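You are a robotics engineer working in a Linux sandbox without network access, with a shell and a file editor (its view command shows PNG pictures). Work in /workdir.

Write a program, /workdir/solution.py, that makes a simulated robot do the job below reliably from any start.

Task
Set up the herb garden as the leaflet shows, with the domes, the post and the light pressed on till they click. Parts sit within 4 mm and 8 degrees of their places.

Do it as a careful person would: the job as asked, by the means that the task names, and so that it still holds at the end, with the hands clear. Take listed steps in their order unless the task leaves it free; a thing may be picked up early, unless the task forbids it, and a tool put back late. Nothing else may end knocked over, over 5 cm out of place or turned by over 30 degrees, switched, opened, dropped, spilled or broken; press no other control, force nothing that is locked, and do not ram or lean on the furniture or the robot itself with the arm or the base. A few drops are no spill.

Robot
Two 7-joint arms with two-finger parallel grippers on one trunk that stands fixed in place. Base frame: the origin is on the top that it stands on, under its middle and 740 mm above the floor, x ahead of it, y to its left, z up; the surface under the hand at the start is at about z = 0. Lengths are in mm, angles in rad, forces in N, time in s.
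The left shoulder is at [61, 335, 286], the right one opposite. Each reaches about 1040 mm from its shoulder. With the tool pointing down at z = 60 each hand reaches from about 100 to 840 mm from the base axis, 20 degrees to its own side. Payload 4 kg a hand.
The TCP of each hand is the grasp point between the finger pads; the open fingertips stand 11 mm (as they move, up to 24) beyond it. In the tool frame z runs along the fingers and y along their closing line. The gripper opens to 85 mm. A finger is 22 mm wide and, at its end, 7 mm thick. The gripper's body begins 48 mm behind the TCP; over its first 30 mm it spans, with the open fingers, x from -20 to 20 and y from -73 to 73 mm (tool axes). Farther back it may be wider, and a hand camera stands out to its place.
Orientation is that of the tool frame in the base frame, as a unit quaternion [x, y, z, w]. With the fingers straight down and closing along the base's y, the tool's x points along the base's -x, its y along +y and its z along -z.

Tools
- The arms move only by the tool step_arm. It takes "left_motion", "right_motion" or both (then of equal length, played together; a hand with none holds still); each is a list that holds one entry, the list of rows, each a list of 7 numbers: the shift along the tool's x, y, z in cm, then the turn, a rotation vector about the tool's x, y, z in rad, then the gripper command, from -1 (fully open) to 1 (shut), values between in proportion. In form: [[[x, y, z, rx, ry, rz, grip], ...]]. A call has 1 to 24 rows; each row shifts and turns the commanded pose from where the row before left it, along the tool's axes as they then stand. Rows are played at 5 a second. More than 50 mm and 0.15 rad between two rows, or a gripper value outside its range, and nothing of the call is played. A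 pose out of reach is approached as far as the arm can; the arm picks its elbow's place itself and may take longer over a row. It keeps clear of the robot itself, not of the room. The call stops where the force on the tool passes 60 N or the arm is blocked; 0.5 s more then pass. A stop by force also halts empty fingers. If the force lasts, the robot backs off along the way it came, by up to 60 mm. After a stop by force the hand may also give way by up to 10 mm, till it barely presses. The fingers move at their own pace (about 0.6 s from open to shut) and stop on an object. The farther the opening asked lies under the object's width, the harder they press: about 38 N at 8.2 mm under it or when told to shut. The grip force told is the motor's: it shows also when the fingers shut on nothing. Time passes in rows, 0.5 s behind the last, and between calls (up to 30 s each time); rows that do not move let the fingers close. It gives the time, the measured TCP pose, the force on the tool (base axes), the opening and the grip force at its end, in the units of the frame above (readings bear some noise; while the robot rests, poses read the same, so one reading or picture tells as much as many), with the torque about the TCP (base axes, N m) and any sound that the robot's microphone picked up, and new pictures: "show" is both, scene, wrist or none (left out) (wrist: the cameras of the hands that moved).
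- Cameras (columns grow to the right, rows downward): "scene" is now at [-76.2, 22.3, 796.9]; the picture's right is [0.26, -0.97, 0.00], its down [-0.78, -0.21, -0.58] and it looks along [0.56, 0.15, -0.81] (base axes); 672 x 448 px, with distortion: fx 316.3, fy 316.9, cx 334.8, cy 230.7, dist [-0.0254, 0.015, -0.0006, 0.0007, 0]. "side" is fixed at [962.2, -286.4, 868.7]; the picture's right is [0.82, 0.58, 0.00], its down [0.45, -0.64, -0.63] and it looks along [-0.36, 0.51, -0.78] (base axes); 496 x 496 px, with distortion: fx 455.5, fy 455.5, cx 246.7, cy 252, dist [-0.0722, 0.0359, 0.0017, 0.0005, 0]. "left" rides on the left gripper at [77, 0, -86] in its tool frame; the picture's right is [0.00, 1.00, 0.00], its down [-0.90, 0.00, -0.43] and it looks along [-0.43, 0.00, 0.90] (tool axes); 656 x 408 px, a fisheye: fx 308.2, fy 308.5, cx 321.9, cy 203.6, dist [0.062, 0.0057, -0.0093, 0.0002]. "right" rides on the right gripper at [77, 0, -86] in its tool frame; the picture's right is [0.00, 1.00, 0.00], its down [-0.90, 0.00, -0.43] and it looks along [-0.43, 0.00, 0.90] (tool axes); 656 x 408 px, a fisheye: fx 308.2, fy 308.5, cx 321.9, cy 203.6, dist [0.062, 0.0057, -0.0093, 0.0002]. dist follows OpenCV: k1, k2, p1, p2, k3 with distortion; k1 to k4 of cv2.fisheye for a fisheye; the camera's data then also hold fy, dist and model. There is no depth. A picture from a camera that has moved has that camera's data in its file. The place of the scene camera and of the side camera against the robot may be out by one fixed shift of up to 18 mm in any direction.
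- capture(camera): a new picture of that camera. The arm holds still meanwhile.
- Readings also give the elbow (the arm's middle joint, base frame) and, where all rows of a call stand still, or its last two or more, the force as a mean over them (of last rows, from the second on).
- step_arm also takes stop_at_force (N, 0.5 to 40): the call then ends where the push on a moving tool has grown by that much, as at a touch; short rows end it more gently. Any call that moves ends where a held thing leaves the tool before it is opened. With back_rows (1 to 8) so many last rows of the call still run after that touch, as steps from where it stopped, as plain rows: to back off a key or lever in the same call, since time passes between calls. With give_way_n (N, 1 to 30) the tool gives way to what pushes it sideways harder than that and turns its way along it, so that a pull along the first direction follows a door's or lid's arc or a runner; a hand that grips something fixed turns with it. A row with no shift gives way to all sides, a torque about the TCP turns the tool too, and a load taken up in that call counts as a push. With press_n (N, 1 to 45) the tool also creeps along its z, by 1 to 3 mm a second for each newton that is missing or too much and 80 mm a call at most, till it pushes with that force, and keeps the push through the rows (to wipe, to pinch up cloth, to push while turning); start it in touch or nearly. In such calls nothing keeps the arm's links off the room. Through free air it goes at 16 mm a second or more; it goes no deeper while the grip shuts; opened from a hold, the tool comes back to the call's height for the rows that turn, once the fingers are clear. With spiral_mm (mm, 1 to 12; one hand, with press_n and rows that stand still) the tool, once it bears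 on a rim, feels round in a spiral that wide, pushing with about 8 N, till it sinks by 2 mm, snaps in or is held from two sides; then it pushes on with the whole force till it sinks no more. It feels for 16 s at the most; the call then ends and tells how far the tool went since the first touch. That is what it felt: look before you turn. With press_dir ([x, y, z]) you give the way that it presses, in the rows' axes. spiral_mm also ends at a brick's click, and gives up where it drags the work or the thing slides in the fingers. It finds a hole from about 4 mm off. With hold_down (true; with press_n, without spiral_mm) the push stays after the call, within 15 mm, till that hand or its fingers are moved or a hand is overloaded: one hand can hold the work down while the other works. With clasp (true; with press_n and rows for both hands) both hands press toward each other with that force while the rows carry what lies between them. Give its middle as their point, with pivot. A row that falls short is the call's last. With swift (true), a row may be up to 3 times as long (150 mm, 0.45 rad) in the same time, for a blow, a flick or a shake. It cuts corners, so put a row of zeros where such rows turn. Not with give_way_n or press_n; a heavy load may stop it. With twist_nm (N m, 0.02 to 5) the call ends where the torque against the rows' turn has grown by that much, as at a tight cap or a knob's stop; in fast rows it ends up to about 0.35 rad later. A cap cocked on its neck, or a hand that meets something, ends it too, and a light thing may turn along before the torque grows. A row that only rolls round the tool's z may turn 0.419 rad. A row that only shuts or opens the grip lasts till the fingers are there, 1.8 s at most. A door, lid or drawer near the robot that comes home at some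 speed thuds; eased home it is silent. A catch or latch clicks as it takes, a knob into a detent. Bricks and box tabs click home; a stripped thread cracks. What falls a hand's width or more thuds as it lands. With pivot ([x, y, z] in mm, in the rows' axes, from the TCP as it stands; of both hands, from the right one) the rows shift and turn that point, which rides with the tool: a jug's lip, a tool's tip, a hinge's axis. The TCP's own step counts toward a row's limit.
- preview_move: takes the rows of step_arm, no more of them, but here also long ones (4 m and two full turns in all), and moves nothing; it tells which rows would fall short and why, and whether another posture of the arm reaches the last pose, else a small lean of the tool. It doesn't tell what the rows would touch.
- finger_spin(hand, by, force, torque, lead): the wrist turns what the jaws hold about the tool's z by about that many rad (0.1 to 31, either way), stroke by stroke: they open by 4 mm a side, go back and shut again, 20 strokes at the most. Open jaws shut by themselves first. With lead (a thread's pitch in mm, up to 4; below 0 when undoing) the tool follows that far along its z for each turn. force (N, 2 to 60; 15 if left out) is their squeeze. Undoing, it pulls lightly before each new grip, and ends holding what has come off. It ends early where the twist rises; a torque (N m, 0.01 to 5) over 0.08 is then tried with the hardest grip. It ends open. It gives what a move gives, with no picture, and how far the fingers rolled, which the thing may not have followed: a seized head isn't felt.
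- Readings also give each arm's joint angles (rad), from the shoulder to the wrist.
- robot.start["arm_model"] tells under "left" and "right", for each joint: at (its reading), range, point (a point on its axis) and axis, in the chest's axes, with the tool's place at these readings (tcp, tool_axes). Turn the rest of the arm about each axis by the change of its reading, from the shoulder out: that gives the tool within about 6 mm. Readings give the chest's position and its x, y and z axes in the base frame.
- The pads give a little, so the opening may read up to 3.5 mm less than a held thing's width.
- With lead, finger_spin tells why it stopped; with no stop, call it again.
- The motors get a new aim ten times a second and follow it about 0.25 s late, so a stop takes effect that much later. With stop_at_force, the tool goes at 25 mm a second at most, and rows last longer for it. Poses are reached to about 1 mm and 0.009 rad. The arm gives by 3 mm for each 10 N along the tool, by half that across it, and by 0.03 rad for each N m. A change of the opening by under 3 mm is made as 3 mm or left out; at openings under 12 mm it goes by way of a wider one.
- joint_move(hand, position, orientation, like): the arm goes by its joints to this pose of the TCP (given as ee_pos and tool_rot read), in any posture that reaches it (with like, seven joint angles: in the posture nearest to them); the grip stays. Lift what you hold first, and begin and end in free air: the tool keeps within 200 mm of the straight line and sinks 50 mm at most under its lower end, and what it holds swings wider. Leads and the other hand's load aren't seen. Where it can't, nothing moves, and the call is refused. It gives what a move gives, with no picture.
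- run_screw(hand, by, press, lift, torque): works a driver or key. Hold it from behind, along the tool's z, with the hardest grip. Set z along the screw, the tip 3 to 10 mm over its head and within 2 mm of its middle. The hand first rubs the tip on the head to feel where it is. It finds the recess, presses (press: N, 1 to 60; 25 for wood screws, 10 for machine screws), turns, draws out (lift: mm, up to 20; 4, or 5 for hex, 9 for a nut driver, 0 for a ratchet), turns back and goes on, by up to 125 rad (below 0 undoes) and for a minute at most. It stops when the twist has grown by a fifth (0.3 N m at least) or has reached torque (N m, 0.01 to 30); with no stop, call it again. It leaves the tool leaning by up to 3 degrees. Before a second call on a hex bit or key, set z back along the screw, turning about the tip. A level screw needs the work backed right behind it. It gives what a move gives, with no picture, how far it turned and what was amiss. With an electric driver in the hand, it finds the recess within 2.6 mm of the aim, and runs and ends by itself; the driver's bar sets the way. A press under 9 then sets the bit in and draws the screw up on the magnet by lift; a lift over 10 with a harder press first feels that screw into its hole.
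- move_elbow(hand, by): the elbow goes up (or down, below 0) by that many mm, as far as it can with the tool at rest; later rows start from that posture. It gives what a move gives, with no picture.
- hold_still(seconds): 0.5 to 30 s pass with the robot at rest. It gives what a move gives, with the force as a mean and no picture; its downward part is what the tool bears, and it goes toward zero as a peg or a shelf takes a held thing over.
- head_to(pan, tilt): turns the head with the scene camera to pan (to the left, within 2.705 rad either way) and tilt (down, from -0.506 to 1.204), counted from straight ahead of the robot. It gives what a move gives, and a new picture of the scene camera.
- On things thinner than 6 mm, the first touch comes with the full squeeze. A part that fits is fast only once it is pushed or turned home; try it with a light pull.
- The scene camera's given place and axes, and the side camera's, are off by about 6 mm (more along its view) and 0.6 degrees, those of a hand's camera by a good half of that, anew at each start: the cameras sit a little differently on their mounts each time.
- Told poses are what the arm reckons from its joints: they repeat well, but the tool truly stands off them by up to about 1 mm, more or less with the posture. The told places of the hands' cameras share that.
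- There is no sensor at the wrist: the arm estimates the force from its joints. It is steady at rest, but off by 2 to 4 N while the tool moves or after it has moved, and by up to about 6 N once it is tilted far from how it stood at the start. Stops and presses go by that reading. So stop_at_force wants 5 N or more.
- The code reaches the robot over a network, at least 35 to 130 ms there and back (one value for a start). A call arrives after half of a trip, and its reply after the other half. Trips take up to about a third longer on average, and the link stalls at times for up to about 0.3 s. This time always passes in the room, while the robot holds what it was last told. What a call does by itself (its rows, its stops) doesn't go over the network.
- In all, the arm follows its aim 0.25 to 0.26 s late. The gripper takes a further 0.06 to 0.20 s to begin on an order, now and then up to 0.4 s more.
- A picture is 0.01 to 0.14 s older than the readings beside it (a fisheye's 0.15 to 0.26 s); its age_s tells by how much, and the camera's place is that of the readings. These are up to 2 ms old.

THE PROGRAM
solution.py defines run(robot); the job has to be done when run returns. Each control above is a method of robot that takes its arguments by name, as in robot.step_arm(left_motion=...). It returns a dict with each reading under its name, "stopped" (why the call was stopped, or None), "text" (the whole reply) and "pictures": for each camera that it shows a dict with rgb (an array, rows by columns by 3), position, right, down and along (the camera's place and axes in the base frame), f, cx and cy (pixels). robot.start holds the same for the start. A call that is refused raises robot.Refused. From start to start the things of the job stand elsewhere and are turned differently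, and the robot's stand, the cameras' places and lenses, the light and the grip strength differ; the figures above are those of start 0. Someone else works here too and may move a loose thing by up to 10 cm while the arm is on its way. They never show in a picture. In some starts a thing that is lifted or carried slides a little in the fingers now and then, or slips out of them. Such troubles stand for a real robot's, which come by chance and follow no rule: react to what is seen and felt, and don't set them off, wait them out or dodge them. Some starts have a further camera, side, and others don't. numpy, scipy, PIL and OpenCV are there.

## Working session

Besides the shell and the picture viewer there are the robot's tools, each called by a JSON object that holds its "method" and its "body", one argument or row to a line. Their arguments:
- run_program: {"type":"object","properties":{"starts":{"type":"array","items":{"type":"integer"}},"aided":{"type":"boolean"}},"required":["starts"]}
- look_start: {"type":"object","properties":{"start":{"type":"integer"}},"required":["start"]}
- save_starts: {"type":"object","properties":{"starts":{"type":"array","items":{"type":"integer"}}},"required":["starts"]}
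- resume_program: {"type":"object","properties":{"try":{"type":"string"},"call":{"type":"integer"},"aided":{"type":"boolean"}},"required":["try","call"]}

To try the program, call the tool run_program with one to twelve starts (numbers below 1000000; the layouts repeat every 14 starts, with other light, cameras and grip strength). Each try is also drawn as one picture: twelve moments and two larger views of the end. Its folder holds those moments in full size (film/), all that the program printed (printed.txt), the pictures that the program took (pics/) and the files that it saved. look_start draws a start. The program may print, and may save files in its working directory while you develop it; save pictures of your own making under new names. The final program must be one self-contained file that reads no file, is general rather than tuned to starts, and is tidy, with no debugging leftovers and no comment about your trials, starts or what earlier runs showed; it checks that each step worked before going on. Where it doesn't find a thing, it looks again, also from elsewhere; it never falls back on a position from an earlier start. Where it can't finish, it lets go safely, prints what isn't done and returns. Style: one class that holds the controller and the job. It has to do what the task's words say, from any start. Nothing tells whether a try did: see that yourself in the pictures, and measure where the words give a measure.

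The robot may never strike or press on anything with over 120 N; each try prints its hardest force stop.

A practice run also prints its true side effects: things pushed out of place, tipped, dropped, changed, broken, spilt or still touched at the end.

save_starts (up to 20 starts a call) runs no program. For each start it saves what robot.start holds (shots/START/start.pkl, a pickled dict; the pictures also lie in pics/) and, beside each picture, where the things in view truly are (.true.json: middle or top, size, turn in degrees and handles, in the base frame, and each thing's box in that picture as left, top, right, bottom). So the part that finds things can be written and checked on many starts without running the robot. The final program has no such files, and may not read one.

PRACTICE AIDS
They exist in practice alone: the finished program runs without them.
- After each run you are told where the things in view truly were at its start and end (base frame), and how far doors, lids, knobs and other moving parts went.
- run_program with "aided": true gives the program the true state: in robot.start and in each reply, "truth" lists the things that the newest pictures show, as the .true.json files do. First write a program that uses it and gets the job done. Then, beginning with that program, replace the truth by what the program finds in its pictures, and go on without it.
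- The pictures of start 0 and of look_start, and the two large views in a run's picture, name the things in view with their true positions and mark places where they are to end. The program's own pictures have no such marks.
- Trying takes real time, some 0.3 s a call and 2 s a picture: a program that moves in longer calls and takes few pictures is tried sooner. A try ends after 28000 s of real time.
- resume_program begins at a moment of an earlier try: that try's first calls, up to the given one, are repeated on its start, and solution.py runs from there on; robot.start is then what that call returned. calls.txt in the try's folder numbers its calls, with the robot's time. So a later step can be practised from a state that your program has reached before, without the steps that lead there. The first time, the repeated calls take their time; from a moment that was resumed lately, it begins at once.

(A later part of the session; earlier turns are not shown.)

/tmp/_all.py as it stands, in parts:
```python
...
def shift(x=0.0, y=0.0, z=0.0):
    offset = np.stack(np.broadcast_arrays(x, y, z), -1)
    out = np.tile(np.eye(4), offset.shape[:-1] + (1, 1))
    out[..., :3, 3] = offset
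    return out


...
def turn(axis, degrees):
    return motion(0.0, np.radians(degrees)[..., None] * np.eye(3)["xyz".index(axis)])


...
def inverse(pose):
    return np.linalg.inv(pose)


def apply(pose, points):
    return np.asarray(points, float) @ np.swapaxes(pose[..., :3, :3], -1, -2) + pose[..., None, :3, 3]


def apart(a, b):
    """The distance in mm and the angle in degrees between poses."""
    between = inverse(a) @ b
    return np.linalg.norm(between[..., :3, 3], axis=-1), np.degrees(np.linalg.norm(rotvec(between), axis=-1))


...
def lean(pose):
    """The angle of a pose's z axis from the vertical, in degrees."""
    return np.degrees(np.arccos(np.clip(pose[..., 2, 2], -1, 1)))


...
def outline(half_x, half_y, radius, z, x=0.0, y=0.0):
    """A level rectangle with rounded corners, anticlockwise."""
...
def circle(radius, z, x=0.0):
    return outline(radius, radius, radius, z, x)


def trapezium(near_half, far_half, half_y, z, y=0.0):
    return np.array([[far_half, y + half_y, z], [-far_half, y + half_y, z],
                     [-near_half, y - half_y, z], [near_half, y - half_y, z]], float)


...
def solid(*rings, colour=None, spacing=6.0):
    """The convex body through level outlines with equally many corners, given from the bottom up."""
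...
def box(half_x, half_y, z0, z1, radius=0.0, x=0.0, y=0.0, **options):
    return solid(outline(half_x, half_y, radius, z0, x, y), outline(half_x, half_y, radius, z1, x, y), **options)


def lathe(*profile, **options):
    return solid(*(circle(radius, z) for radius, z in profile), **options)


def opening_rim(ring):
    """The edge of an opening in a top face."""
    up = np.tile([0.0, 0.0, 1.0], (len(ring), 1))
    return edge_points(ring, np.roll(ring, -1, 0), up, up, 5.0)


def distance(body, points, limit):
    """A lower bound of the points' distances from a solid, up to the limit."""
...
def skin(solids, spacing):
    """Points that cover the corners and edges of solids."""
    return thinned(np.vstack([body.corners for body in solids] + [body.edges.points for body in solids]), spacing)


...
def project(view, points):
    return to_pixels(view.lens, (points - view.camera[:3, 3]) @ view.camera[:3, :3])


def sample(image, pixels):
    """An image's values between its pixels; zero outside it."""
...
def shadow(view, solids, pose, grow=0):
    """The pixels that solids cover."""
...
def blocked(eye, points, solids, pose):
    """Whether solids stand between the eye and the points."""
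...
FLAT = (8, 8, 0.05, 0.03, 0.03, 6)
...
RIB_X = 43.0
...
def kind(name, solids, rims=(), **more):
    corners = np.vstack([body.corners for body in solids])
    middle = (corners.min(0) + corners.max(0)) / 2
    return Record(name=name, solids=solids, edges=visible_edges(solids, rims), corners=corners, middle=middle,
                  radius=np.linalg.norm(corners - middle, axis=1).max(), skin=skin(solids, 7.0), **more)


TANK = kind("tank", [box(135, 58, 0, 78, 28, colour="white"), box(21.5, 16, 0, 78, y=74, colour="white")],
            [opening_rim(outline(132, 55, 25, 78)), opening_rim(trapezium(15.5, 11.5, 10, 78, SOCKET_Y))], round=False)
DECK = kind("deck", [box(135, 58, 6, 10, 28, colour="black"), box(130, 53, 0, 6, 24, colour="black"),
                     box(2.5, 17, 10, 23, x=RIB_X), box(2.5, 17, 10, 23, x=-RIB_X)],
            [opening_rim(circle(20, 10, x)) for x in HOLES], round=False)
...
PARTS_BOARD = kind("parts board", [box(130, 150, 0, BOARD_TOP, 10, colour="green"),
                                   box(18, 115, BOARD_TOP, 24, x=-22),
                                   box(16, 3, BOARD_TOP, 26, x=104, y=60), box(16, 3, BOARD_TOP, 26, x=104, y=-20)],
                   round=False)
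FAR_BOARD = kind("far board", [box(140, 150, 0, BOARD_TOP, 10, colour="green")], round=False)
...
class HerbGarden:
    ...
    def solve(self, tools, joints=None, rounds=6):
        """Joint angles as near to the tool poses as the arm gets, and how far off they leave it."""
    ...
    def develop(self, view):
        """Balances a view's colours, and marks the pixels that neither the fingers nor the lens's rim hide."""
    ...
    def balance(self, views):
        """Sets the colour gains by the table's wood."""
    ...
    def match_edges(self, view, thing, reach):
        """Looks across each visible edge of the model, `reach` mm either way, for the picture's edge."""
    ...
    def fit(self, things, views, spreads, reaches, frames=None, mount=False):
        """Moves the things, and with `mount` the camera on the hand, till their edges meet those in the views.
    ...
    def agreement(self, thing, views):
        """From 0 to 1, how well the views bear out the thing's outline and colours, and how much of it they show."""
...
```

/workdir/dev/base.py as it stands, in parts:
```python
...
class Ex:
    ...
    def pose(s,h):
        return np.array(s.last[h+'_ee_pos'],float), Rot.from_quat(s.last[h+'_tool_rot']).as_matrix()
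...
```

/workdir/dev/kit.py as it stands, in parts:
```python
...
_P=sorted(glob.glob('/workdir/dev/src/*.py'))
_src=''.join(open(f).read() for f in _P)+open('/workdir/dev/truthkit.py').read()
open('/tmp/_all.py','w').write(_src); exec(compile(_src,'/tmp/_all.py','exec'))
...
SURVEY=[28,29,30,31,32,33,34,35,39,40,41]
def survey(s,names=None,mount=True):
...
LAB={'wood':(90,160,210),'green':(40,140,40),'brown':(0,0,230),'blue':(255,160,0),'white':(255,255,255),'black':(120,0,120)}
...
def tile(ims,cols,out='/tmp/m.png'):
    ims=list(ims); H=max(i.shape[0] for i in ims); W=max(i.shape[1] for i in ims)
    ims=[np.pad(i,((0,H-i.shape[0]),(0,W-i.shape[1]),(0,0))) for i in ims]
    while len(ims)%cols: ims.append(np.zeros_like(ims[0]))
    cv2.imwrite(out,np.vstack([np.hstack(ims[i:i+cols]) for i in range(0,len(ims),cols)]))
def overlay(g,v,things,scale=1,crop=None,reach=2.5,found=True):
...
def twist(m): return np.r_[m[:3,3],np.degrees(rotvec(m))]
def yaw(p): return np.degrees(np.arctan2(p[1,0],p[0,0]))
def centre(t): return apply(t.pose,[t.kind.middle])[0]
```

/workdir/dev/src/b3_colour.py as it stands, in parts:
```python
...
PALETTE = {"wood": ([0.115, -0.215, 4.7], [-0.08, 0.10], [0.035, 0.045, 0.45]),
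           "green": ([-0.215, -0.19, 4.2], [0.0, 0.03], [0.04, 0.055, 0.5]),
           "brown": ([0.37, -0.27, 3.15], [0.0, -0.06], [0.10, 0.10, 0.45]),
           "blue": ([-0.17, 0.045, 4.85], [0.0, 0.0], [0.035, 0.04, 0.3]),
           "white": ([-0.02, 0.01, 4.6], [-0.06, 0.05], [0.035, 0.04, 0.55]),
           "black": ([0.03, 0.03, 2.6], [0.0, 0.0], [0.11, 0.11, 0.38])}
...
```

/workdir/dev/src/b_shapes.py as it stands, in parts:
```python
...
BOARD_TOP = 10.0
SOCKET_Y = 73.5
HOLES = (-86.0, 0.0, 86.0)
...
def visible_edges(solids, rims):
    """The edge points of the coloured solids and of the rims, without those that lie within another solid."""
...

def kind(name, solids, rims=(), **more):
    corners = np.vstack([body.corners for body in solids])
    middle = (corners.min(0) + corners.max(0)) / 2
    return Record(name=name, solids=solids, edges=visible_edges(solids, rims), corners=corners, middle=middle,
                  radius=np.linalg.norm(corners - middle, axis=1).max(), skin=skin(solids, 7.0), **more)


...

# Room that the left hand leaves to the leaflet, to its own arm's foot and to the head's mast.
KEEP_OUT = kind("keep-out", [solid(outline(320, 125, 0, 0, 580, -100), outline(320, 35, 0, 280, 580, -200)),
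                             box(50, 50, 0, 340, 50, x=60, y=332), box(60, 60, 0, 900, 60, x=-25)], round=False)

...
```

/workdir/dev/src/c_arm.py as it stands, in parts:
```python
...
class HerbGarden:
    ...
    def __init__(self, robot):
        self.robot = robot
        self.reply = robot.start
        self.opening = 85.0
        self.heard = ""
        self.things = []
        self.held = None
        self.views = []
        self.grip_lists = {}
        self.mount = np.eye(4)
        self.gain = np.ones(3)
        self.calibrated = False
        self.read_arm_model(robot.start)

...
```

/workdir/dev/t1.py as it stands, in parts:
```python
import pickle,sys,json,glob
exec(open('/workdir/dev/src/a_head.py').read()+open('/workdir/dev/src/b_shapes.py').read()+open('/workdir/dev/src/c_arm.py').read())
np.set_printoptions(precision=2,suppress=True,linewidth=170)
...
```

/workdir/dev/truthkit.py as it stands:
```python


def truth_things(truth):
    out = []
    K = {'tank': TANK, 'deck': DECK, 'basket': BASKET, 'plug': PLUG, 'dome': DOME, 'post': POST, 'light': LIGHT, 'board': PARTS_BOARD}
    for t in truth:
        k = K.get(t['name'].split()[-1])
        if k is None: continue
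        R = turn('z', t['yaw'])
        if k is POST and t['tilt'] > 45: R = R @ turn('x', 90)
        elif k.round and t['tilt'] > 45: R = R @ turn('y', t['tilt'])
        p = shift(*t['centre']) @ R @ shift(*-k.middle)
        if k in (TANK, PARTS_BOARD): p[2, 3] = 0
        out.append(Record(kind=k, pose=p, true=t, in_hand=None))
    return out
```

View /tmp/m.png

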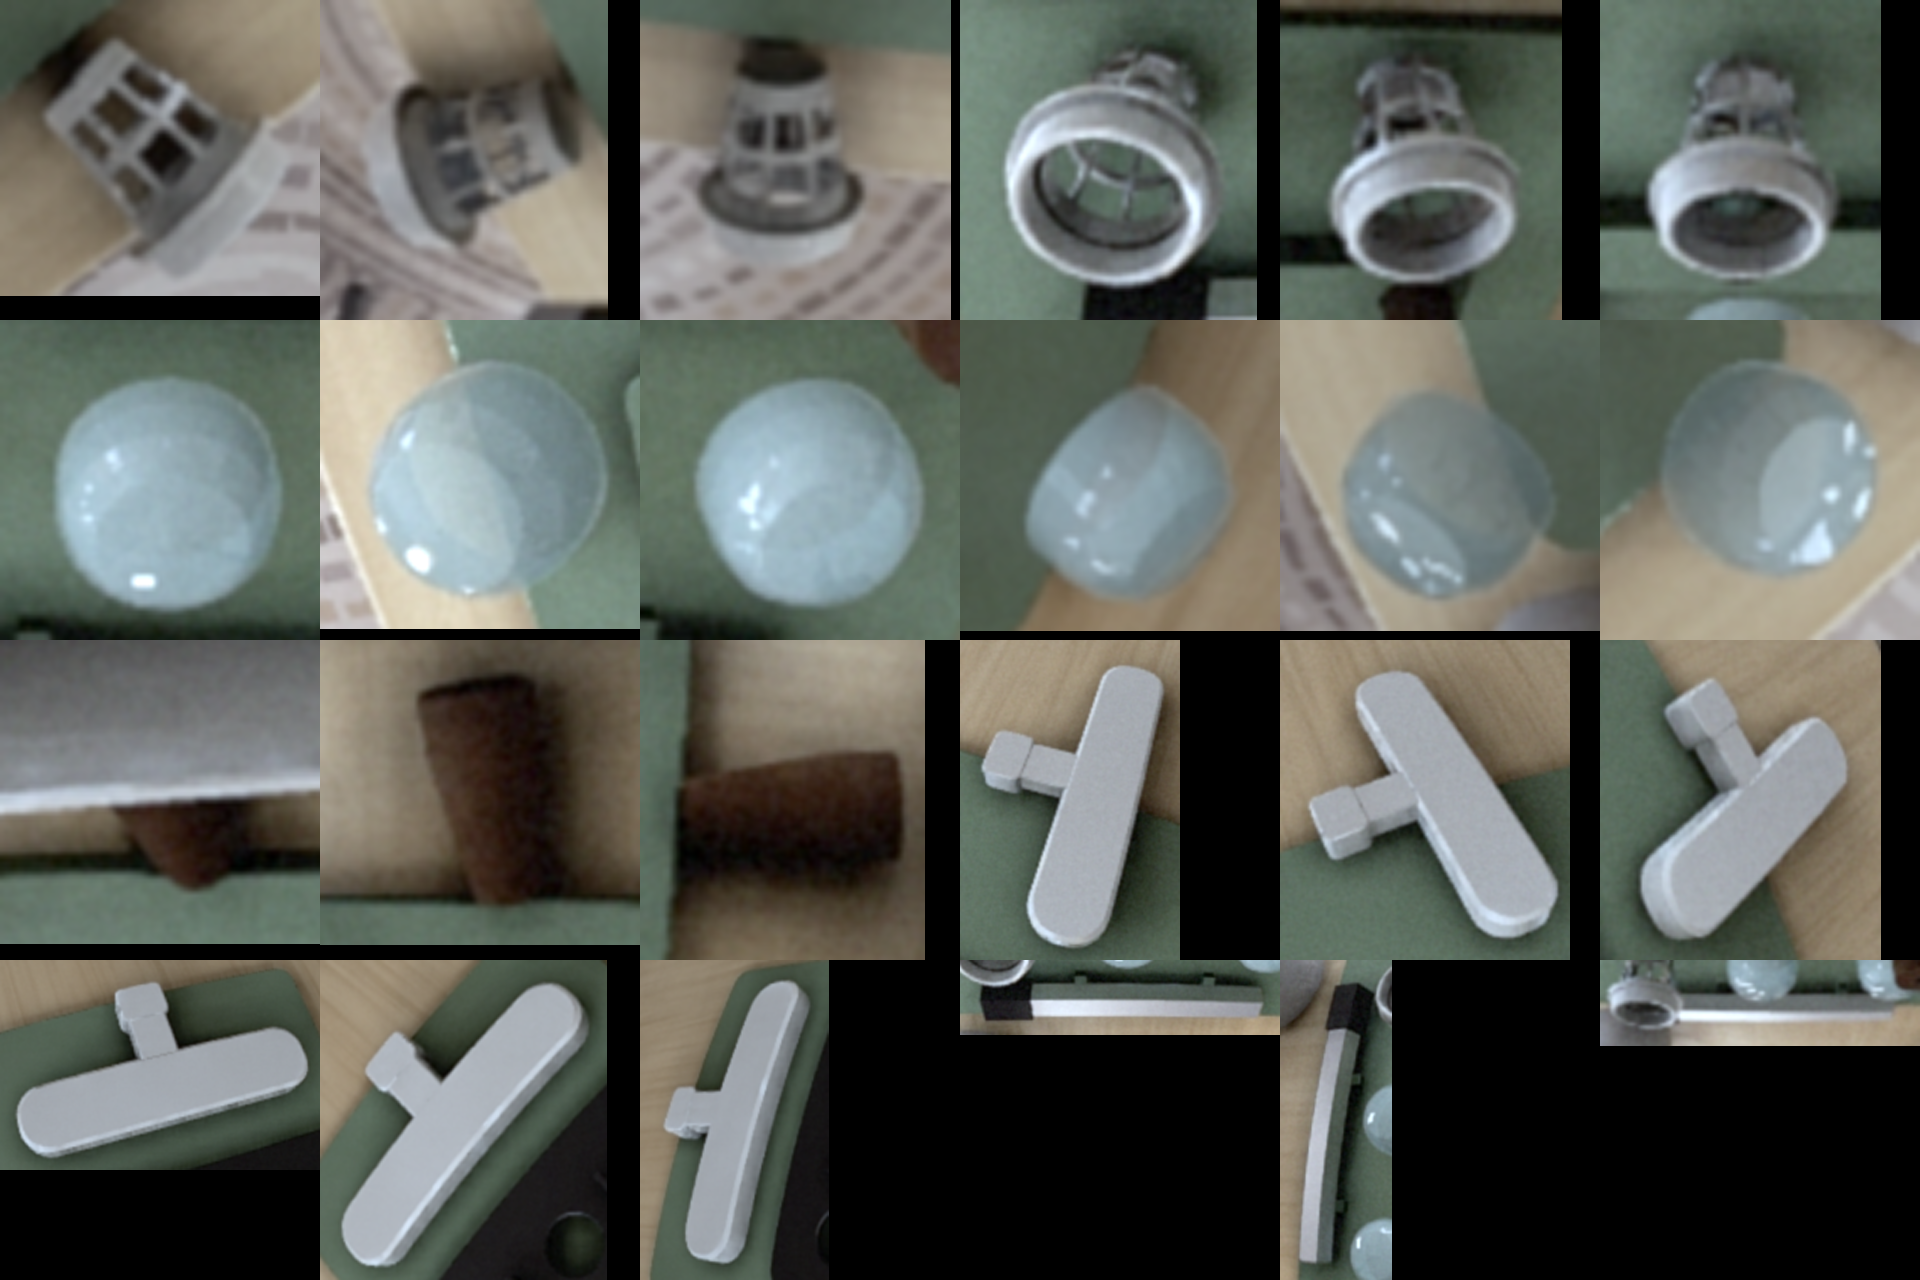

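```bash
cd /workdir; python - <<'E'
s=open('/workdir/dev/truthkit.py').read()
s=s.replace("        if k is None: continue\n","        if k is None: continue\n        if k is PARTS_BOARD and t['size'][0] > 270: k = FAR_BOARD\n").replace("if k in (TANK, PARTS_BOARD)","if k in (TANK, PARTS_BOARD, FAR_BOARD)")
open('/workdir/dev/truthkit.py','w').write(s)
E
cat > dev/dims.py <<'E'
exec(open('/workdir/dev/kit.py').read())
G=[]
for s in SURVEY:
    g=survey(s); g.things=[t for t in g.truth if not (t.kind.round and t.true['tilt']>5)]
    big=[t for t in g.things if t.kind in (TANK,PARTS_BOARD,FAR_BOARD) or t.kind is DECK and t.true['tilt']==0]
    g.fit(big,g.views,[FLAT]*len(big),(4,2.5,2),mount=True); G.append(g)
def dimfit(name,build,p0,spread=FLAT,sig=2.,its=5,tilted=False):
    names=list(p0); p=np.array([p0[n] for n in names],float); pr=p.copy()
    items=[(g,t) for g in G for t in g.things if t.kind.name==name and (t.true['tilt'] in (0,90) or tilted)]
    mk=lambda p: build(Record(**dict(zip(names,p))))
    for it in range(its):
        k=mk(p); D=[]
        for i in range(len(p)):
            for h in (1e-3,-1e-3):
                q=p.copy(); q[i]+=h; e=mk(q).edges.points
                if e.shape==k.edges.points.shape: D.append((e-k.edges.points)/h); break
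            else: D.append(0*k.edges.points); print('no deriv',names[i])
        D=np.stack(D,-1); H=np.eye(len(p))/sig**2; b=-(p-pr)/sig**2; res=[]
        for g,t in items:
            t.kind=k; g.fit([t],g.views,[spread],(3,2) if it==0 else (2,))
            J=[];r=[];w=[]; c=centre(t)
            for v in g.views:
                f=g.match_edges(v,t,2.0)
                if not f: continue
                J.append(np.c_[f.pull,np.cross(f.points-c,f.pull),np.einsum('na,nap->np',f.pull@t.pose[:3,:3],D[f.index])]); r.append(f.offset); w.append(f.strength*f.length/(1+(f.offset/.8)**2)**2)
            J,r,w=map(np.concatenate,(J,r,w)); A=(J.T*w)@J; B=(J.T*w)@r; A[:6,:6]+=np.diag(1/(np.array(spread)*[1,1,1,.0175,.0175,.0175])**2)
            S=np.linalg.solve(A[:6,:6],np.c_[A[:6,6:],B[:6]]); H+=A[6:,6:]-A[6:,:6]@S[:,:-1]; b+=B[6:]-A[6:,:6]@S[:,-1]; res.append(np.median(abs(r)))
        p=p+np.linalg.solve(H,b)
    print(name,len(items),'med res %.2f'%np.mean(res),'agree %.2f'%np.mean([g.agreement(t,g.views)[0] for g,t in items]),{n:round(float(x),1) for n,x in zip(names,p)})
    return items
def show(items,n=3,size=380,every=3):
    ims=[]
    for g,t in items[::every][:n]:
        c=[(np.linalg.norm(v.camera[:3,3]-centre(t))*(.7+ (v.camera[2,3]-centre(t)[2])/np.linalg.norm(v.camera[:3,3]-centre(t))),i) for i,v in enumerate(g.views) if (sample(v.clear,project(v,apply(t.pose,t.kind.corners)))>.99).mean()>.9]
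        ims+=[overlay(g,g.views[i],[t],size,[t]) for _,i in sorted(c)[:2]]
    return ims
E
cat > dev/t11.py <<'E'
exec(open('/workdir/dev/dims.py').read())
ims=[]
dimfit('tank',lambda p:kind("tank", [solid(outline(p.bx,p.by,p.r,0),outline(p.x,p.y,p.r,p.h), colour="white"), box(p.sx, p.sy, p.sz, p.sh, y=p.sc, colour="white")],
            [opening_rim(outline(p.ix,p.iy,p.ir,p.h)), opening_rim(trapezium(p.t1,p.t2,p.t3,p.sh,p.ty))], round=False),dict(bx=135,by=58,x=135,y=58,r=28,h=78,sx=21.5,sy=16.5,sz=0,sh=78,sc=73.5,ix=132,iy=55,ir=25,t1=15.5,t2=11.5,t3=10,ty=73.5))
dimfit('deck',lambda p:kind("deck", [box(p.x, p.y, p.z0, p.z1, p.r, colour="black"), box(p.lx, p.ly, 0, p.z0, 24, colour="black"),box(2.5, 17, 10, 23, x=RIB_X), box(2.5, 17, 10, 23, x=-RIB_X)],
            [opening_rim(circle(p.hr, p.z1, x*p.hx)) for x in (-1,0,1)], round=False),dict(x=135,y=58,z0=6,z1=10,r=28,lx=130,ly=53,hr=20,hx=86))
dimfit('far board',lambda p:kind('far board',[box(p.x,p.y,0,p.h,p.r,colour='green')],round=False),dict(x=140,y=150,h=10,r=10))
dimfit('parts board',lambda p:kind('parts board',[box(p.x,p.y,0,p.h,p.r,colour='green'),box(p.rx,p.ry,10,p.rh,4,x=p.rc,colour='green')],[opening_rim(shift(y=y*p.hy)[:3,3]+circle(p.hr,p.rh,p.rc)) for y in (-1,0,1)],round=False),dict(x=130,y=150,h=10,r=10,rx=18,ry=115,rh=24,rc=-22,hy=90,hr=11))
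ims+=show(dimfit('basket',lambda p:kind("basket", [lathe((p.r0, 0), (p.r1, p.z1),colour='white'), lathe((p.rf, p.z1), (p.rf, p.z2), colour="white"),lathe((p.rc, p.z2), (p.rc, p.h), colour="white")], [opening_rim(circle(p.ri, p.h))], round=True),dict(r0=12,r1=18.5,z1=39,z2=42,rf=24.5,rc=21.7,h=52,ri=17.5)))
ims+=show(dimfit('plug',lambda p:kind("plug", [lathe((p.r0, 0), (p.r1, 20),(p.r2,40), (p.r3, p.h), colour="brown")], round=True),dict(r0=9,r1=11.7,r2=14.2,r3=14.4,h=56)))
ims+=show(dimfit('dome',lambda p:kind("dome", [lathe((p.r0, 0), (p.r1, 9), (p.r2, 16.5), (p.r3, 22.5), (p.r4, 26.8), (4, p.h), colour="blue")],round=True),dict(r0=24.2,r1=24.2,r2=22.5,r3=18.5,r4=12,h=29)))
ims+=show(dimfit('post',lambda p:kind("post", [solid(trapezium(p.a, p.b, p.c, 0), trapezium(p.a, p.b, p.c, p.f), colour="black"),solid(trapezium(p.d, p.e, p.g, p.f), trapezium(p.d, p.e, p.g, p.h), colour="white")], round=False),dict(a=14,b=10,c=9,f=34,d=12,e=8,g=7,h=200),spread=(5,5,2,1,1,3)))
ims+=show(dimfit('light',lambda p:kind("light", [box(p.x, p.y, p.z0, p.z1, p.r, colour="white"), box(p.nx, (p.cc-p.cy-p.y)/2, p.n0, p.n1, y=(p.cc-p.cy+p.y)/2, colour="white"),box(p.cx, p.cy, p.c0, p.c1, y=p.cc, colour="white")], round=False),dict(x=115,y=27,z0=0,z1=18,r=26,nx=15,n0=0,n1=15,cx=19,cy=15,c0=0,c1=22,cc=73.5)))
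tile(ims,6)
E
python dev/t11.py
```

```text
no deriv bx
no deriv by
no deriv x
no deriv y
tank 11 med res 0.55 agree 0.75 {'bx': 135.1, 'by': 57.6, 'x': 135.3, 'y': 58.1, 'r': 28.2, 'h': 78.3, 'sx': 21.8, 'sy': 16.4, 'sz': 2.7, 'sh': 78.5, 'sc': 73.4, 'ix': 131.2, 'iy': 54.1, 'ir': 26.9, 't1': 14.7, 't2': 10.6, 't3': 9.5, 'ty': 73.1}
deck 11 med res 0.42 agree 0.81 {'x': 134.7, 'y': 58.0, 'z0': 5.1, 'z1': 9.8, 'r': 28.5, 'lx': 129.8, 'ly': 53.0, 'hr': 19.6, 'hx': 86.0}
far board 11 med res 0.38 agree 0.88 {'x': 140.4, 'y': 149.8, 'h': 9.3, 'r': 12.5}
parts board 11 med res 0.45 agree 0.70 {'x': 129.8, 'y': 149.8, 'h': 9.2, 'r': 11.1, 'rx': 18.1, 'ry': 114.7, 'rh': 23.8, 'rc': -22.2, 'hy': 90.2, 'hr': 11.4}
basket 28 med res 0.46 agree 0.79 {'r0': 12.6, 'r1': 19.7, 'z1': 40.0, 'z2': 40.7, 'rf': 24.8, 'rc': 21.9, 'h': 52.1, 'ri': 18.0}
plug 31 med res 0.41 agree 0.89 {'r0': 8.0, 'r1': 11.2, 'r2': 14.3, 'r3': 14.3, 'h': 55.8}
dome 22 med res 0.31 agree 0.93 {'r0': 24.0, 'r1': 24.2, 'r2': 23.2, 'r3': 20.4, 'r4': 16.3, 'h': 29.0}
post 11 med res 0.28 agree 0.83 {'a': 14.0, 'b': 9.9, 'c': 8.8, 'f': 34.8, 'd': 11.2, 'e': 7.8, 'g': 6.7, 'h': 198.7}
light 7 med res 0.30 agree 0.85 {'x': 115.2, 'y': 26.4, 'z0': 3.0, 'z1': 20.2, 'r': 22.9, 'nx': 15.7, 'n0': 5.1, 'n1': 19.8, 'cx': 19.0, 'cy': 14.4, 'c0': 1.6, 'c1': 22.2, 'cc': 73.6}
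```

View /tmp/m.png

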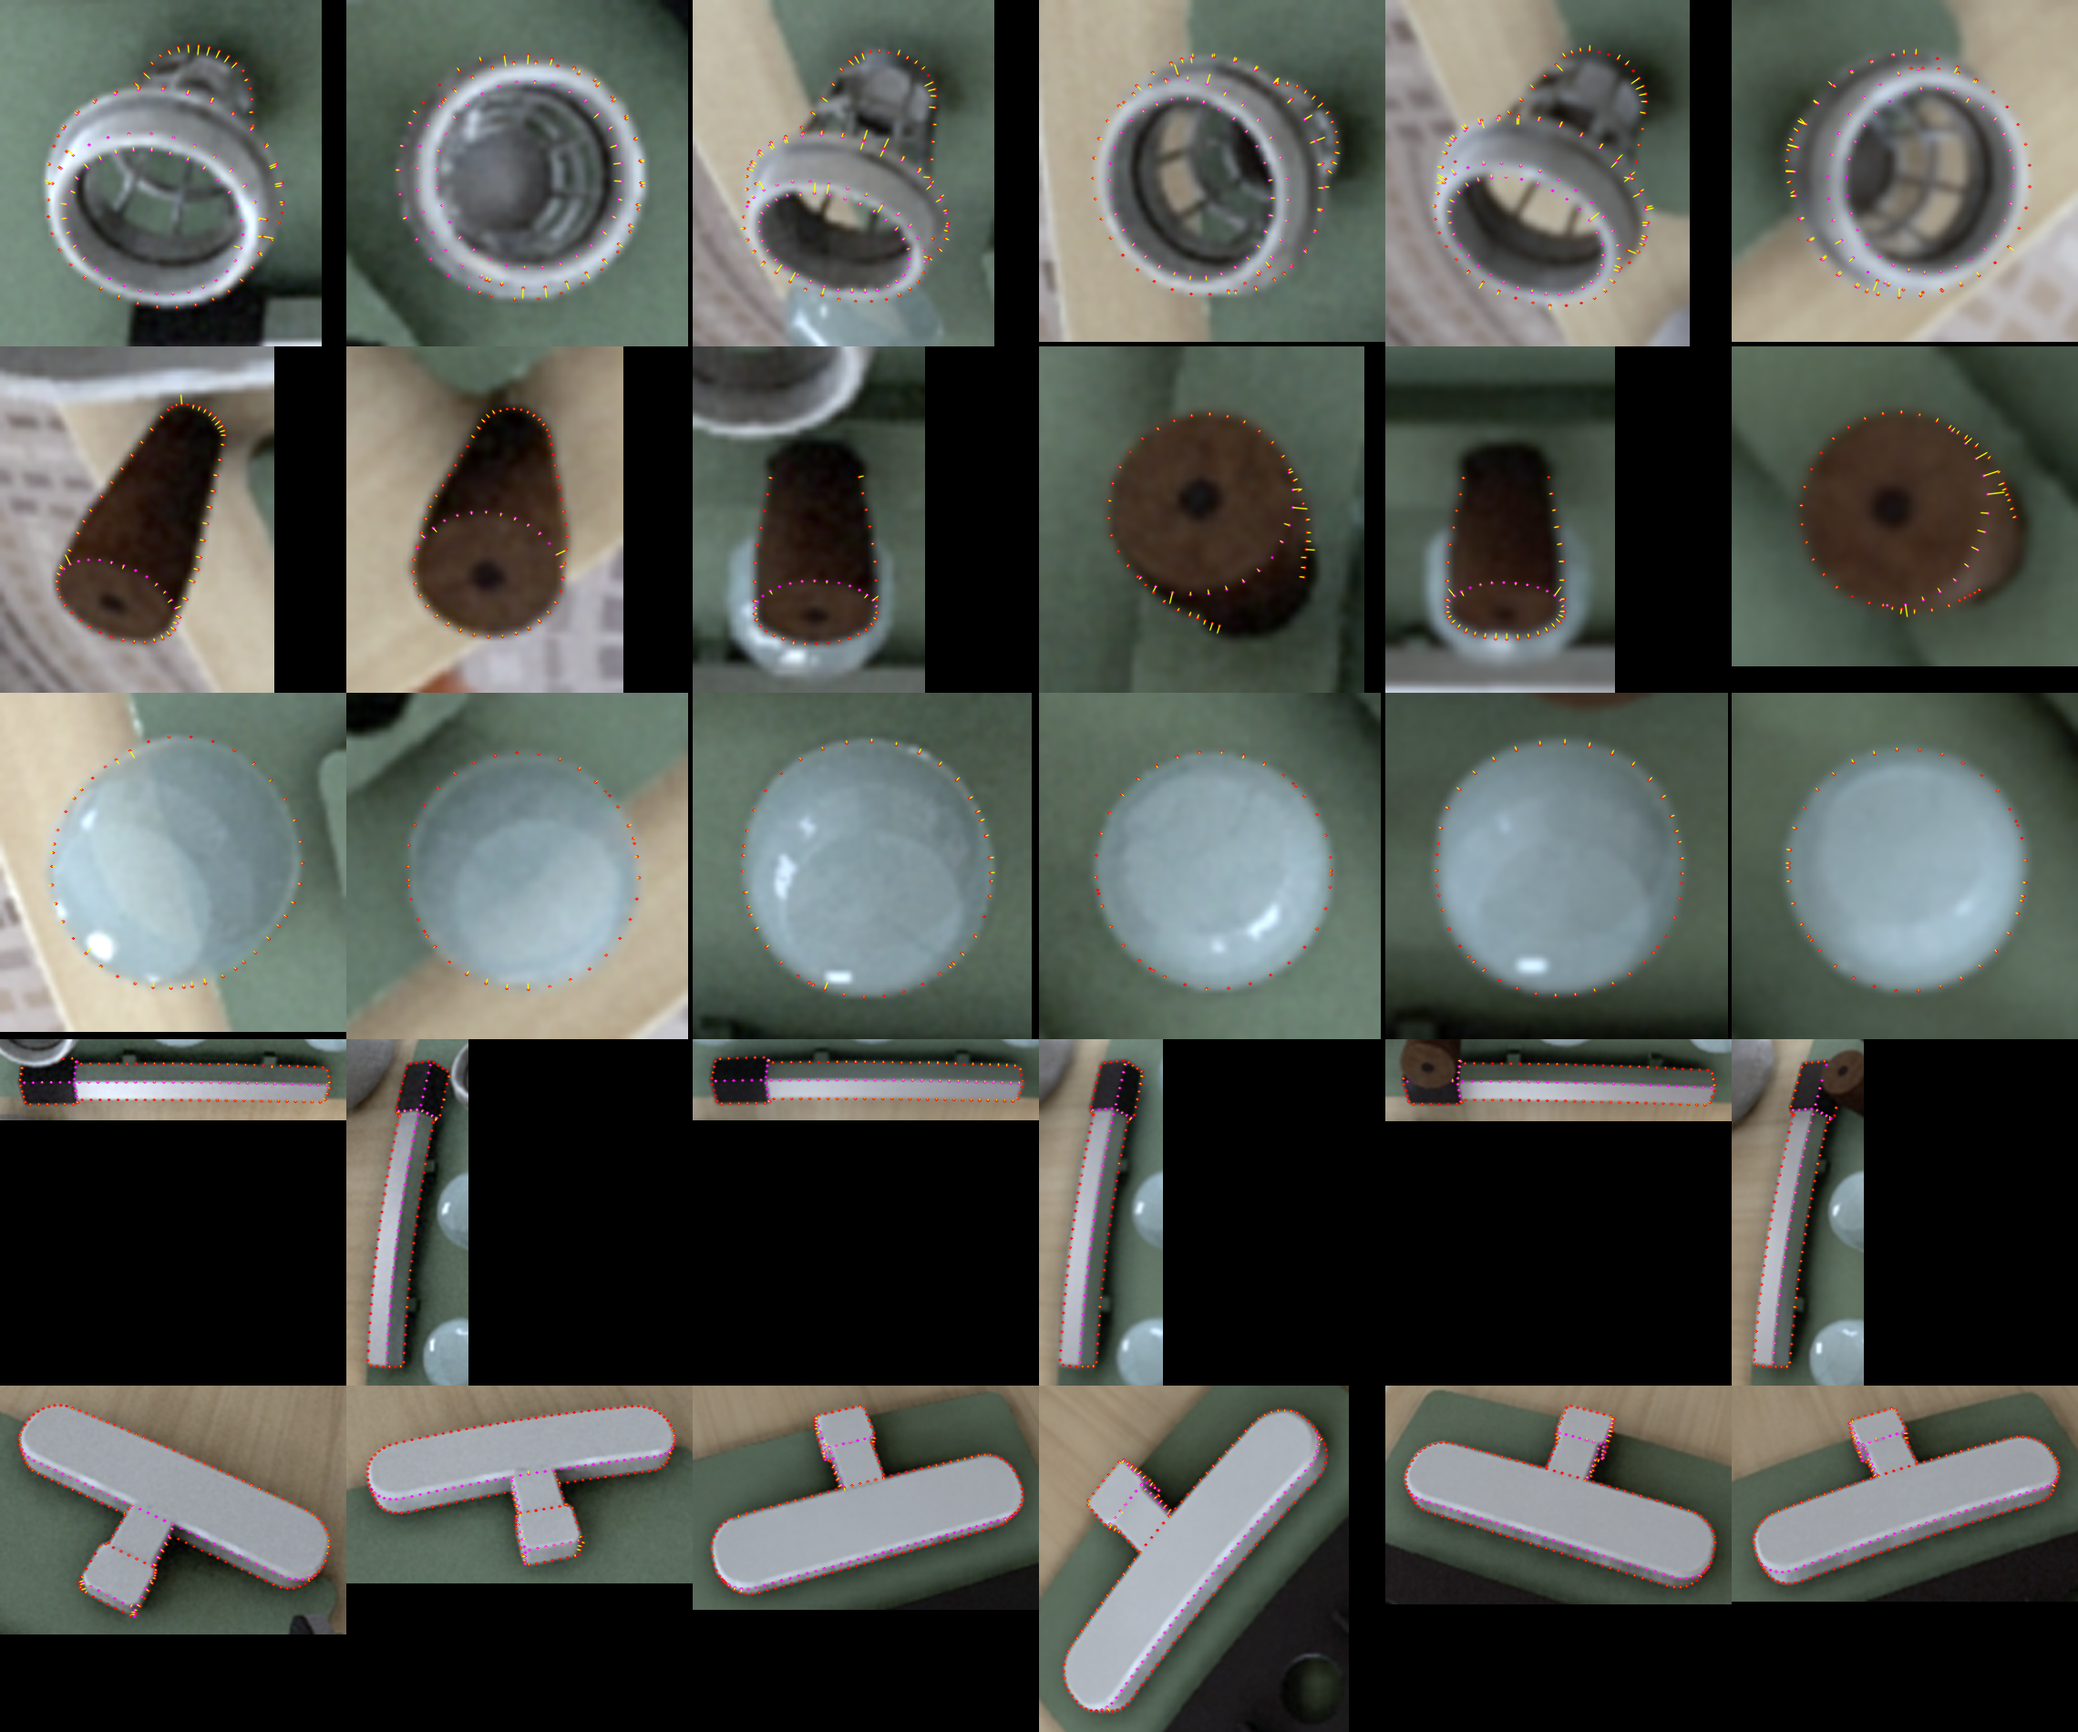

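```bash
cd /workdir; python - <<'E'
s=open('/workdir/dev/src/b_shapes.py').read()
old=s[s.index('def kind('):s.index('# Room that the left')]
new='''def kind(name, solids, rims=(), rests=(), twins=(0,), round=False):
    """A kind of thing. `rests` are the ways it can lie other than upright, `twins` the turns that look alike."""
    corners = np.vstack([body.corners for body in solids])
    middle = (corners.min(0) + corners.max(0)) / 2
    rests = [shift(z=-apply(way, corners - middle)[:, 2].min()) @ way @ shift(*-middle) for way in (np.eye(4), *rests)]
    return Record(name=name, solids=solids, edges=visible_edges(solids, rims), corners=corners, middle=middle,
                  radius=np.linalg.norm(corners - middle, axis=1).max(), skin=skin(solids, 7.0), rests=rests,
                  twins=twins, round=round)


TANK = kind("tank", [box(135, 58, 0, 78, 28, colour="white"), box(21.8, 16.5, 0, 78, y=SOCKET_Y, colour="white")],
            [opening_rim(outline(131.3, 54.2, 26, 78)), opening_rim(trapezium(14.7, 10.6, 9.5, 78, SOCKET_Y))],
            twins=(0, 180))
DECK = kind("deck", [box(134.8, 58, 5.5, 10, 28, colour="black"), box(130, 53, 0, 5.5, 24, colour="black"),
                     box(2.5, 17, 10, 23, x=RIB_X), box(2.5, 17, 10, 23, x=-RIB_X)],
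            [opening_rim(circle(19.7, 10, x)) for x in HOLES], rests=[turn("x", 180)])
BASKET = kind("basket", [lathe((12.3, 0), (19.5, 39), colour="white"), lathe((24.6, 39), (24.6, 41), colour="white"),
                         lathe((21.8, 41), (21.8, 52), colour="white")], [opening_rim(circle(18.1, 52))],
              rests=[turn("x", 74), turn("x", 180)], round=True)
PLUG = kind("plug", [lathe((8, 0), (14.3, 40), (14.3, 56), colour="brown")], rests=[turn("x", 82), turn("x", 180)],
            round=True)
DOME = kind("dome", [lathe((24.1, 0), (24.1, 10), (23.2, 16.5), (20.4, 22.5), (15.8, 26.8), (8, 29), colour="blue")],
            rests=[turn("x", 180)], round=True)
POST = kind("post", [solid(trapezium(14, 10, 9, 0), trapezium(14, 10, 9, 35), colour="black"),
                     solid(trapezium(11.3, 7.9, 6.8, 35), trapezium(11.3, 7.9, 6.8, 199), colour="white")],
            rests=[turn("x", 90)], twins=(0, 102, 180, 258))
LIGHT = kind("light", [box(115, 26.5, 2, 20, 23, colour="white"), box(15.7, 17, 5, 20, y=43, colour="white"),
                       box(19, 14.4, 0, 22, y=SOCKET_Y, colour="white")], rests=[turn("y", 180)])
PARTS_BOARD = kind("parts board", [box(130, 150, 0, 9.5, 12, colour="green"), box(18, 115, 9.5, 24, x=-22),
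                                   box(16, 3, 9.5, 26, x=104, y=62), box(16, 3, 9.5, 26, x=104, y=-29)],
                   [opening_rim(shift(y=y)[:3, 3] + circle(11.4, 24, -22)) for y in (-90, 0, 90)],
                   twins=(0, 90, 180, 270))
FAR_BOARD = kind("far board", [box(140, 150, 0, 9.5, 12, colour="green")], twins=(0, 90))

'''
s=s.replace(old,new).replace(", box(60, 60, 0, 900, 60, x=-25)], round=False)",", box(60, 60, 0, 900, 60, x=-25)])"); open('/workdir/dev/src/b_shapes.py','w').write(s)
E
cat >> dev/src/b3_colour.py <<'E'
LOOSE = (8, 8, 4, 8, 8, 10)
CELL = 5.0
GRID = np.stack(np.meshgrid(np.arange(70, 1180, CELL), np.arange(-140, 470, CELL), np.arange(0, 150, CELL),
                            indexing="ij"), -1).astype(np.float32)


def template(part):
    """Points just inside a kind of thing and just outside it, with weights of opposite sign and their colours."""
    spacing = max(4.0, part.radius / 14)
    low, high = part.corners.min(0) - 12, part.corners.max(0) + 12
    points = np.random.default_rng(0).uniform(low, high, (40000, 3))
    coloured = [body for body in part.solids if body.colour]
    depths = np.array([distance(body, points, 20.0) for body in coloured])
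    depth, colour = depths.min(0), np.array([list(PALETTE).index(body.colour) for body in coloured])[depths.argmin(0)]
    groups = [np.flatnonzero(band)[:150 + int(20 * spacing)] for band in
              ((depth < -1) & (depth > -12), (depth > 5) & (depth < 11))]
    index = np.concatenate(groups)
    return points[index], np.sign(-depth[index]), colour[index]
E
cat > dev/src/d3_find.py <<'E'

    # ------------------------------------------------------------ finding things

    def hulls(self, views):
        """For each cell of the grid and each colour, how well the views agree that the cell has that colour."""
        cells = GRID.reshape(-1, 3)
        total = np.zeros((len(cells), len(PALETTE) + 1), np.float32)
        for view in views:
            pixels = project(view, cells)
            seen = np.flatnonzero(sample(view.clear, pixels) > 0.99)
            if self.tank.pose is not None:
                behind = seen[sample(shadow(view, TANK.solids, self.tank.pose), pixels[seen]) > 0]
                seen = np.setdiff1d(seen, behind[blocked(view.camera[:3, 3], cells[behind], TANK.solids,
                                                         self.tank.pose)], True)
            total[seen] += sample(np.dstack([*view.shares.values(), view.clear]), pixels[seen])
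        return (total[:, :-1] / np.maximum(total[:, -1:], 2)).reshape(GRID.shape[:3] + (-1,))

    def guesses(self, part, hulls, floors):
        """Resting poses in which a kind of thing fills its colours' hulls, the best first."""
        points, signs, colours = template(part)
        out = []
        for rest, floor in ((rest, floor) for rest in part.rests for floor in floors):
            upright = part.round and abs(rest[2, 2]) > 0.99
            poses = shift(z=floor) @ turn("z", np.arange(0, 360, 360 if upright else 10)) @ rest
            placed = apply(poses, points)
            used = (placed[0, :, 2] > floor + 2) & (placed[0, :, 2] < GRID[0, 0, -1, 2])
            weights = np.array([signs[used] * (signs[used] == sign) / (signs[used] == sign).sum() for sign in (1, -1)])
            cells = np.round(placed[:, used] / CELL).astype(int)
            core = np.flatnonzero(signs[used] > 0)[:12]
            stride = 1 + int(part.radius / 100)
            spots = np.argwhere(np.ones(GRID.shape[:2], bool)[::stride, ::stride]) * stride

            def values(where, cell, colour):
                return hulls[np.clip(where[..., 0] + cell[..., 0], 0, GRID.shape[0] - 1),
                             np.clip(where[..., 1] + cell[..., 1], 0, GRID.shape[1] - 1), cell[..., 2], colour] ** 3

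            for pose, cell in zip(poses, cells):
                rough = values(spots[:, None], cell[core], colours[used][core]).mean(1)
                near = spots[rough > max(0.15, 0.6 * np.sort(rough)[-20])]
                score = values(near[:, None], cell, colours[used]) @ weights.sum(0)
                out += [(score[i], shift(*GRID[near[i, 0], near[i, 1], 0]) @ pose, rest)
                        for i in np.argsort(-score)[:60] if score[i] > 0.12]
        return sorted(out, key=lambda guess: -guess[0])

    def find(self, missing, views, hulls, floors=(0, BOARD_TOP)):
        """Looks for things of one kind; those that it finds get their poses."""
        part, tried, found = missing[0].kind, [], []
        others = [thing for thing in self.things if thing.pose is not None and thing is not self.held]
        for score, pose, rest in self.guesses(part, hulls, floors):
            middle = apply(pose, [part.middle])[0]
            if any(np.linalg.norm(middle - at) < 0.7 * part.radius and way is rest for at, way in tried):
                continue
            if self.overlaps(part, pose, others):
                continue
            tried.append((middle, rest))
            for twin in part.twins:
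                guess = Record(kind=part, pose=pose @ turn("z", twin))
                self.fit([guess], views, [FLAT if len(part.rests) == 1 else LOOSE], (10, 6, 3, 2))
                found.append((self.agreement(guess, views)[0], score, guess))
            if len(tried) >= (len(missing) + 1) * len(part.rests):
                break
        log = []
        for agreement, score, guess in sorted(found, key=lambda entry: -entry[0] - 0.3 * entry[1]):
            ok = agreement > 0.5 and missing and not self.overlaps(part, guess.pose, others)
            log.append((ok, agreement, score, guess))
            if ok:
                missing[0].pose = guess.pose
                others.append(missing[0])
                missing = missing[1:]
        return log

    @staticmethod
    def overlaps(part, pose, things):
        """Whether the core of a thing at a pose would lie within one of the things."""
        core = apply(pose, part.middle + 0.5 * (part.skin - part.middle))
        return any((distance(body, apply(inverse(thing.pose), core), 1.0) < 0).mean() > 0.25
                   for thing in things for body in thing.kind.solids)

    def survey_fit(self):
        views = self.views
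        self.balance(views)
        for view in views:
            self.develop(view)
        logs = []
        hulls = self.hulls(views)
        large = self.of_kind(TANK, PARTS_BOARD, FAR_BOARD)
        for thing in large:
            logs += self.find([thing], views, hulls, (0,))
        self.fit(large, views, [FLAT] * 3, (10, 7, 4, 2.5, 2), mount=True)
        self.calibrated = True
        for view in views:
            self.develop(view)
        hulls = self.hulls(views)
        for part in (DECK, LIGHT, PLUG, DOME, BASKET, POST):
            logs += self.find(self.of_kind(part), views, hulls)
        return logs

    def of_kind(self, *parts):
        return [thing for part in parts for thing in self.things if thing.kind is part]
E
python - <<'E'
s=open('/workdir/dev/src/c_arm.py').read()
s=s.replace("        self.things = []\n","""        self.things = [Record(kind=part, pose=None, in_hand=None, seat=None) for part in
                       [TANK, PARTS_BOARD, FAR_BOARD, DECK, POST, LIGHT] + 3 * [BASKET, PLUG, DOME]]
        self.tank = self.things[0]
""")
open('/workdir/dev/src/c_arm.py','w').write(s)
E
cat > dev/t12.py <<'E'
exec(open('/workdir/dev/kit.py').read())
for s in map(int,sys.argv[1:]):
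    g=survey(s,mount=False); t0=time.time(); log=g.survey_fit(); print(s,'%.1fs'%(time.time()-t0),twist(g.mount))
    off=centre(g.tank)-[t for t in g.truth if t.kind is TANK][0].true['centre']
    for t in g.things:
        if t.pose is None: print('   MISSING',t.kind.name); continue
        u=min((u for u in g.truth if u.kind is t.kind),key=lambda u:np.linalg.norm(centre(t)-u.true['centre']))
        l=[e for e in log if e[3].kind is t.kind]; me=[e for e in l if e[0] and np.linalg.norm(centre(e[3])-centre(t))<15][0]
        alt=max([e[1] for e in l if not e[0] and np.linalg.norm(centre(e[3])-centre(t))<25 and (abs(lean(e[3].pose)-lean(t.pose))>30 or not t.kind.round and 30<apart(e[3].pose,t.pose)[1])]+[0])
        fp=max([e[1] for e in l if all(np.linalg.norm(centre(e[3])-centre(x))>25 for x in g.truth if x.kind is t.kind)]+[0])
        print('   %-12s'%t.kind.name,centre(t)-u.true['centre']-off,'tilt %.1f/%d'%(lean(t.pose),u.true['tilt']),'' if t.kind.round else 'dyaw %.1f'%((yaw(t.pose)-u.true['yaw']+180)%360-180),'agree %.2f hull %.2f alt %.2f fp %.2f'%(me[1],me[2],alt,fp))
E
python dev/t12.py 28 39 41
```

```text
Traceback (most recent call last):
  File "/workdir/dev/t12.py", line 3, in <module>
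    g=survey(s,mount=False); t0=time.time(); log=g.survey_fit(); print(s,'%.1fs'%(time.time()-t0),twist(g.mount))
                                                 ~~~~~~~~~~~~^^
  File "/tmp/_all.py", line 873, in survey_fit
    self.fit(large, views, [FLAT] * 3, (10, 7, 4, 2.5, 2), mount=True)
    ~~~~~~~~^^^^^^^^^^^^^^^^^^^^^^^^^^^^^^^^^^^^^^^^^^^^^^^^^^^^^^^^^^
  File "/tmp/_all.py", line 739, in fit
    frames = frames or [shift(*apply(thing.pose, [thing.kind.middle])[0]) for thing in things]
                               ~~~~~^^^^^^^^^^^^^^^^^^^^^^^^^^^^^^^^^
  File "/tmp/_all.py", line 51, in apply
    return np.asarray(points, float) @ np.swapaxes(pose[..., :3, :3], -1, -2) + pose[..., None, :3, 3]
                                                   ~~~~^^^^^^^^^^^^^
TypeError: 'NoneType' object is not subscriptable
```

```bash
cd /workdir; cat > dev/t13.py <<'E'
exec(open('/workdir/dev/kit.py').read())
g=survey(39,mount=False); t0=time.time(); H=g.hulls(g.views); print(time.time()-t0)
ims=[(np.tensordot(H[:,:,z]**3,np.array(list(LAB.values())),1)).astype(np.uint8).transpose(1,0,2)[::-1] for z in (1,4,8,14)]
tile([cv2.resize(i,None,fx=4,fy=4,interpolation=cv2.INTER_NEAREST) for i in ims],2)
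for k in (TANK,PARTS_BOARD,FAR_BOARD,DECK):
    t0=time.time(); G=g.guesses(k,H,(0,)); print(k.name,time.time()-t0,[(round(s,2),p[:2,3],round(yaw(p))) for s,p,_ in G[:3]],[t.true['centre'] for t in g.truth if t.kind is k])
E
python dev/t13.py
```

```text
0.6403770446777344
tank 0.35460638999938965 [(np.float64(0.38), array([624., 170.]), -90), (np.float64(0.35), array([626., 170.]), 90), (np.float64(0.35), array([624., 180.]), -90)] [[607.0, 170.0, 39.0]]
parts board 0.16539907455444336 [(np.float64(0.21), array([270., 240.]), 170), (np.float64(0.21), array([950., 190.]), -160), (np.float64(0.21), array([920., 180.]), 170)] [[278.0, 193.0, 12.0]]
far board 0.08719611167907715 [(np.float64(0.21), array([940., 220.]), 150), (np.float64(0.21), array([325., 205.]), 150), (np.float64(0.21), array([295., 220.]), -110)] [[862.0, 194.0, 5.0]]
deck 0.20894742012023926 [(np.float64(0.32), array([810., 180.]), 80), (np.float64(0.3), array([810., 170.]), 80), (np.float64(0.3), array([810., 180.]), -90)] [[800.0, 183.0, 22.0]]
```

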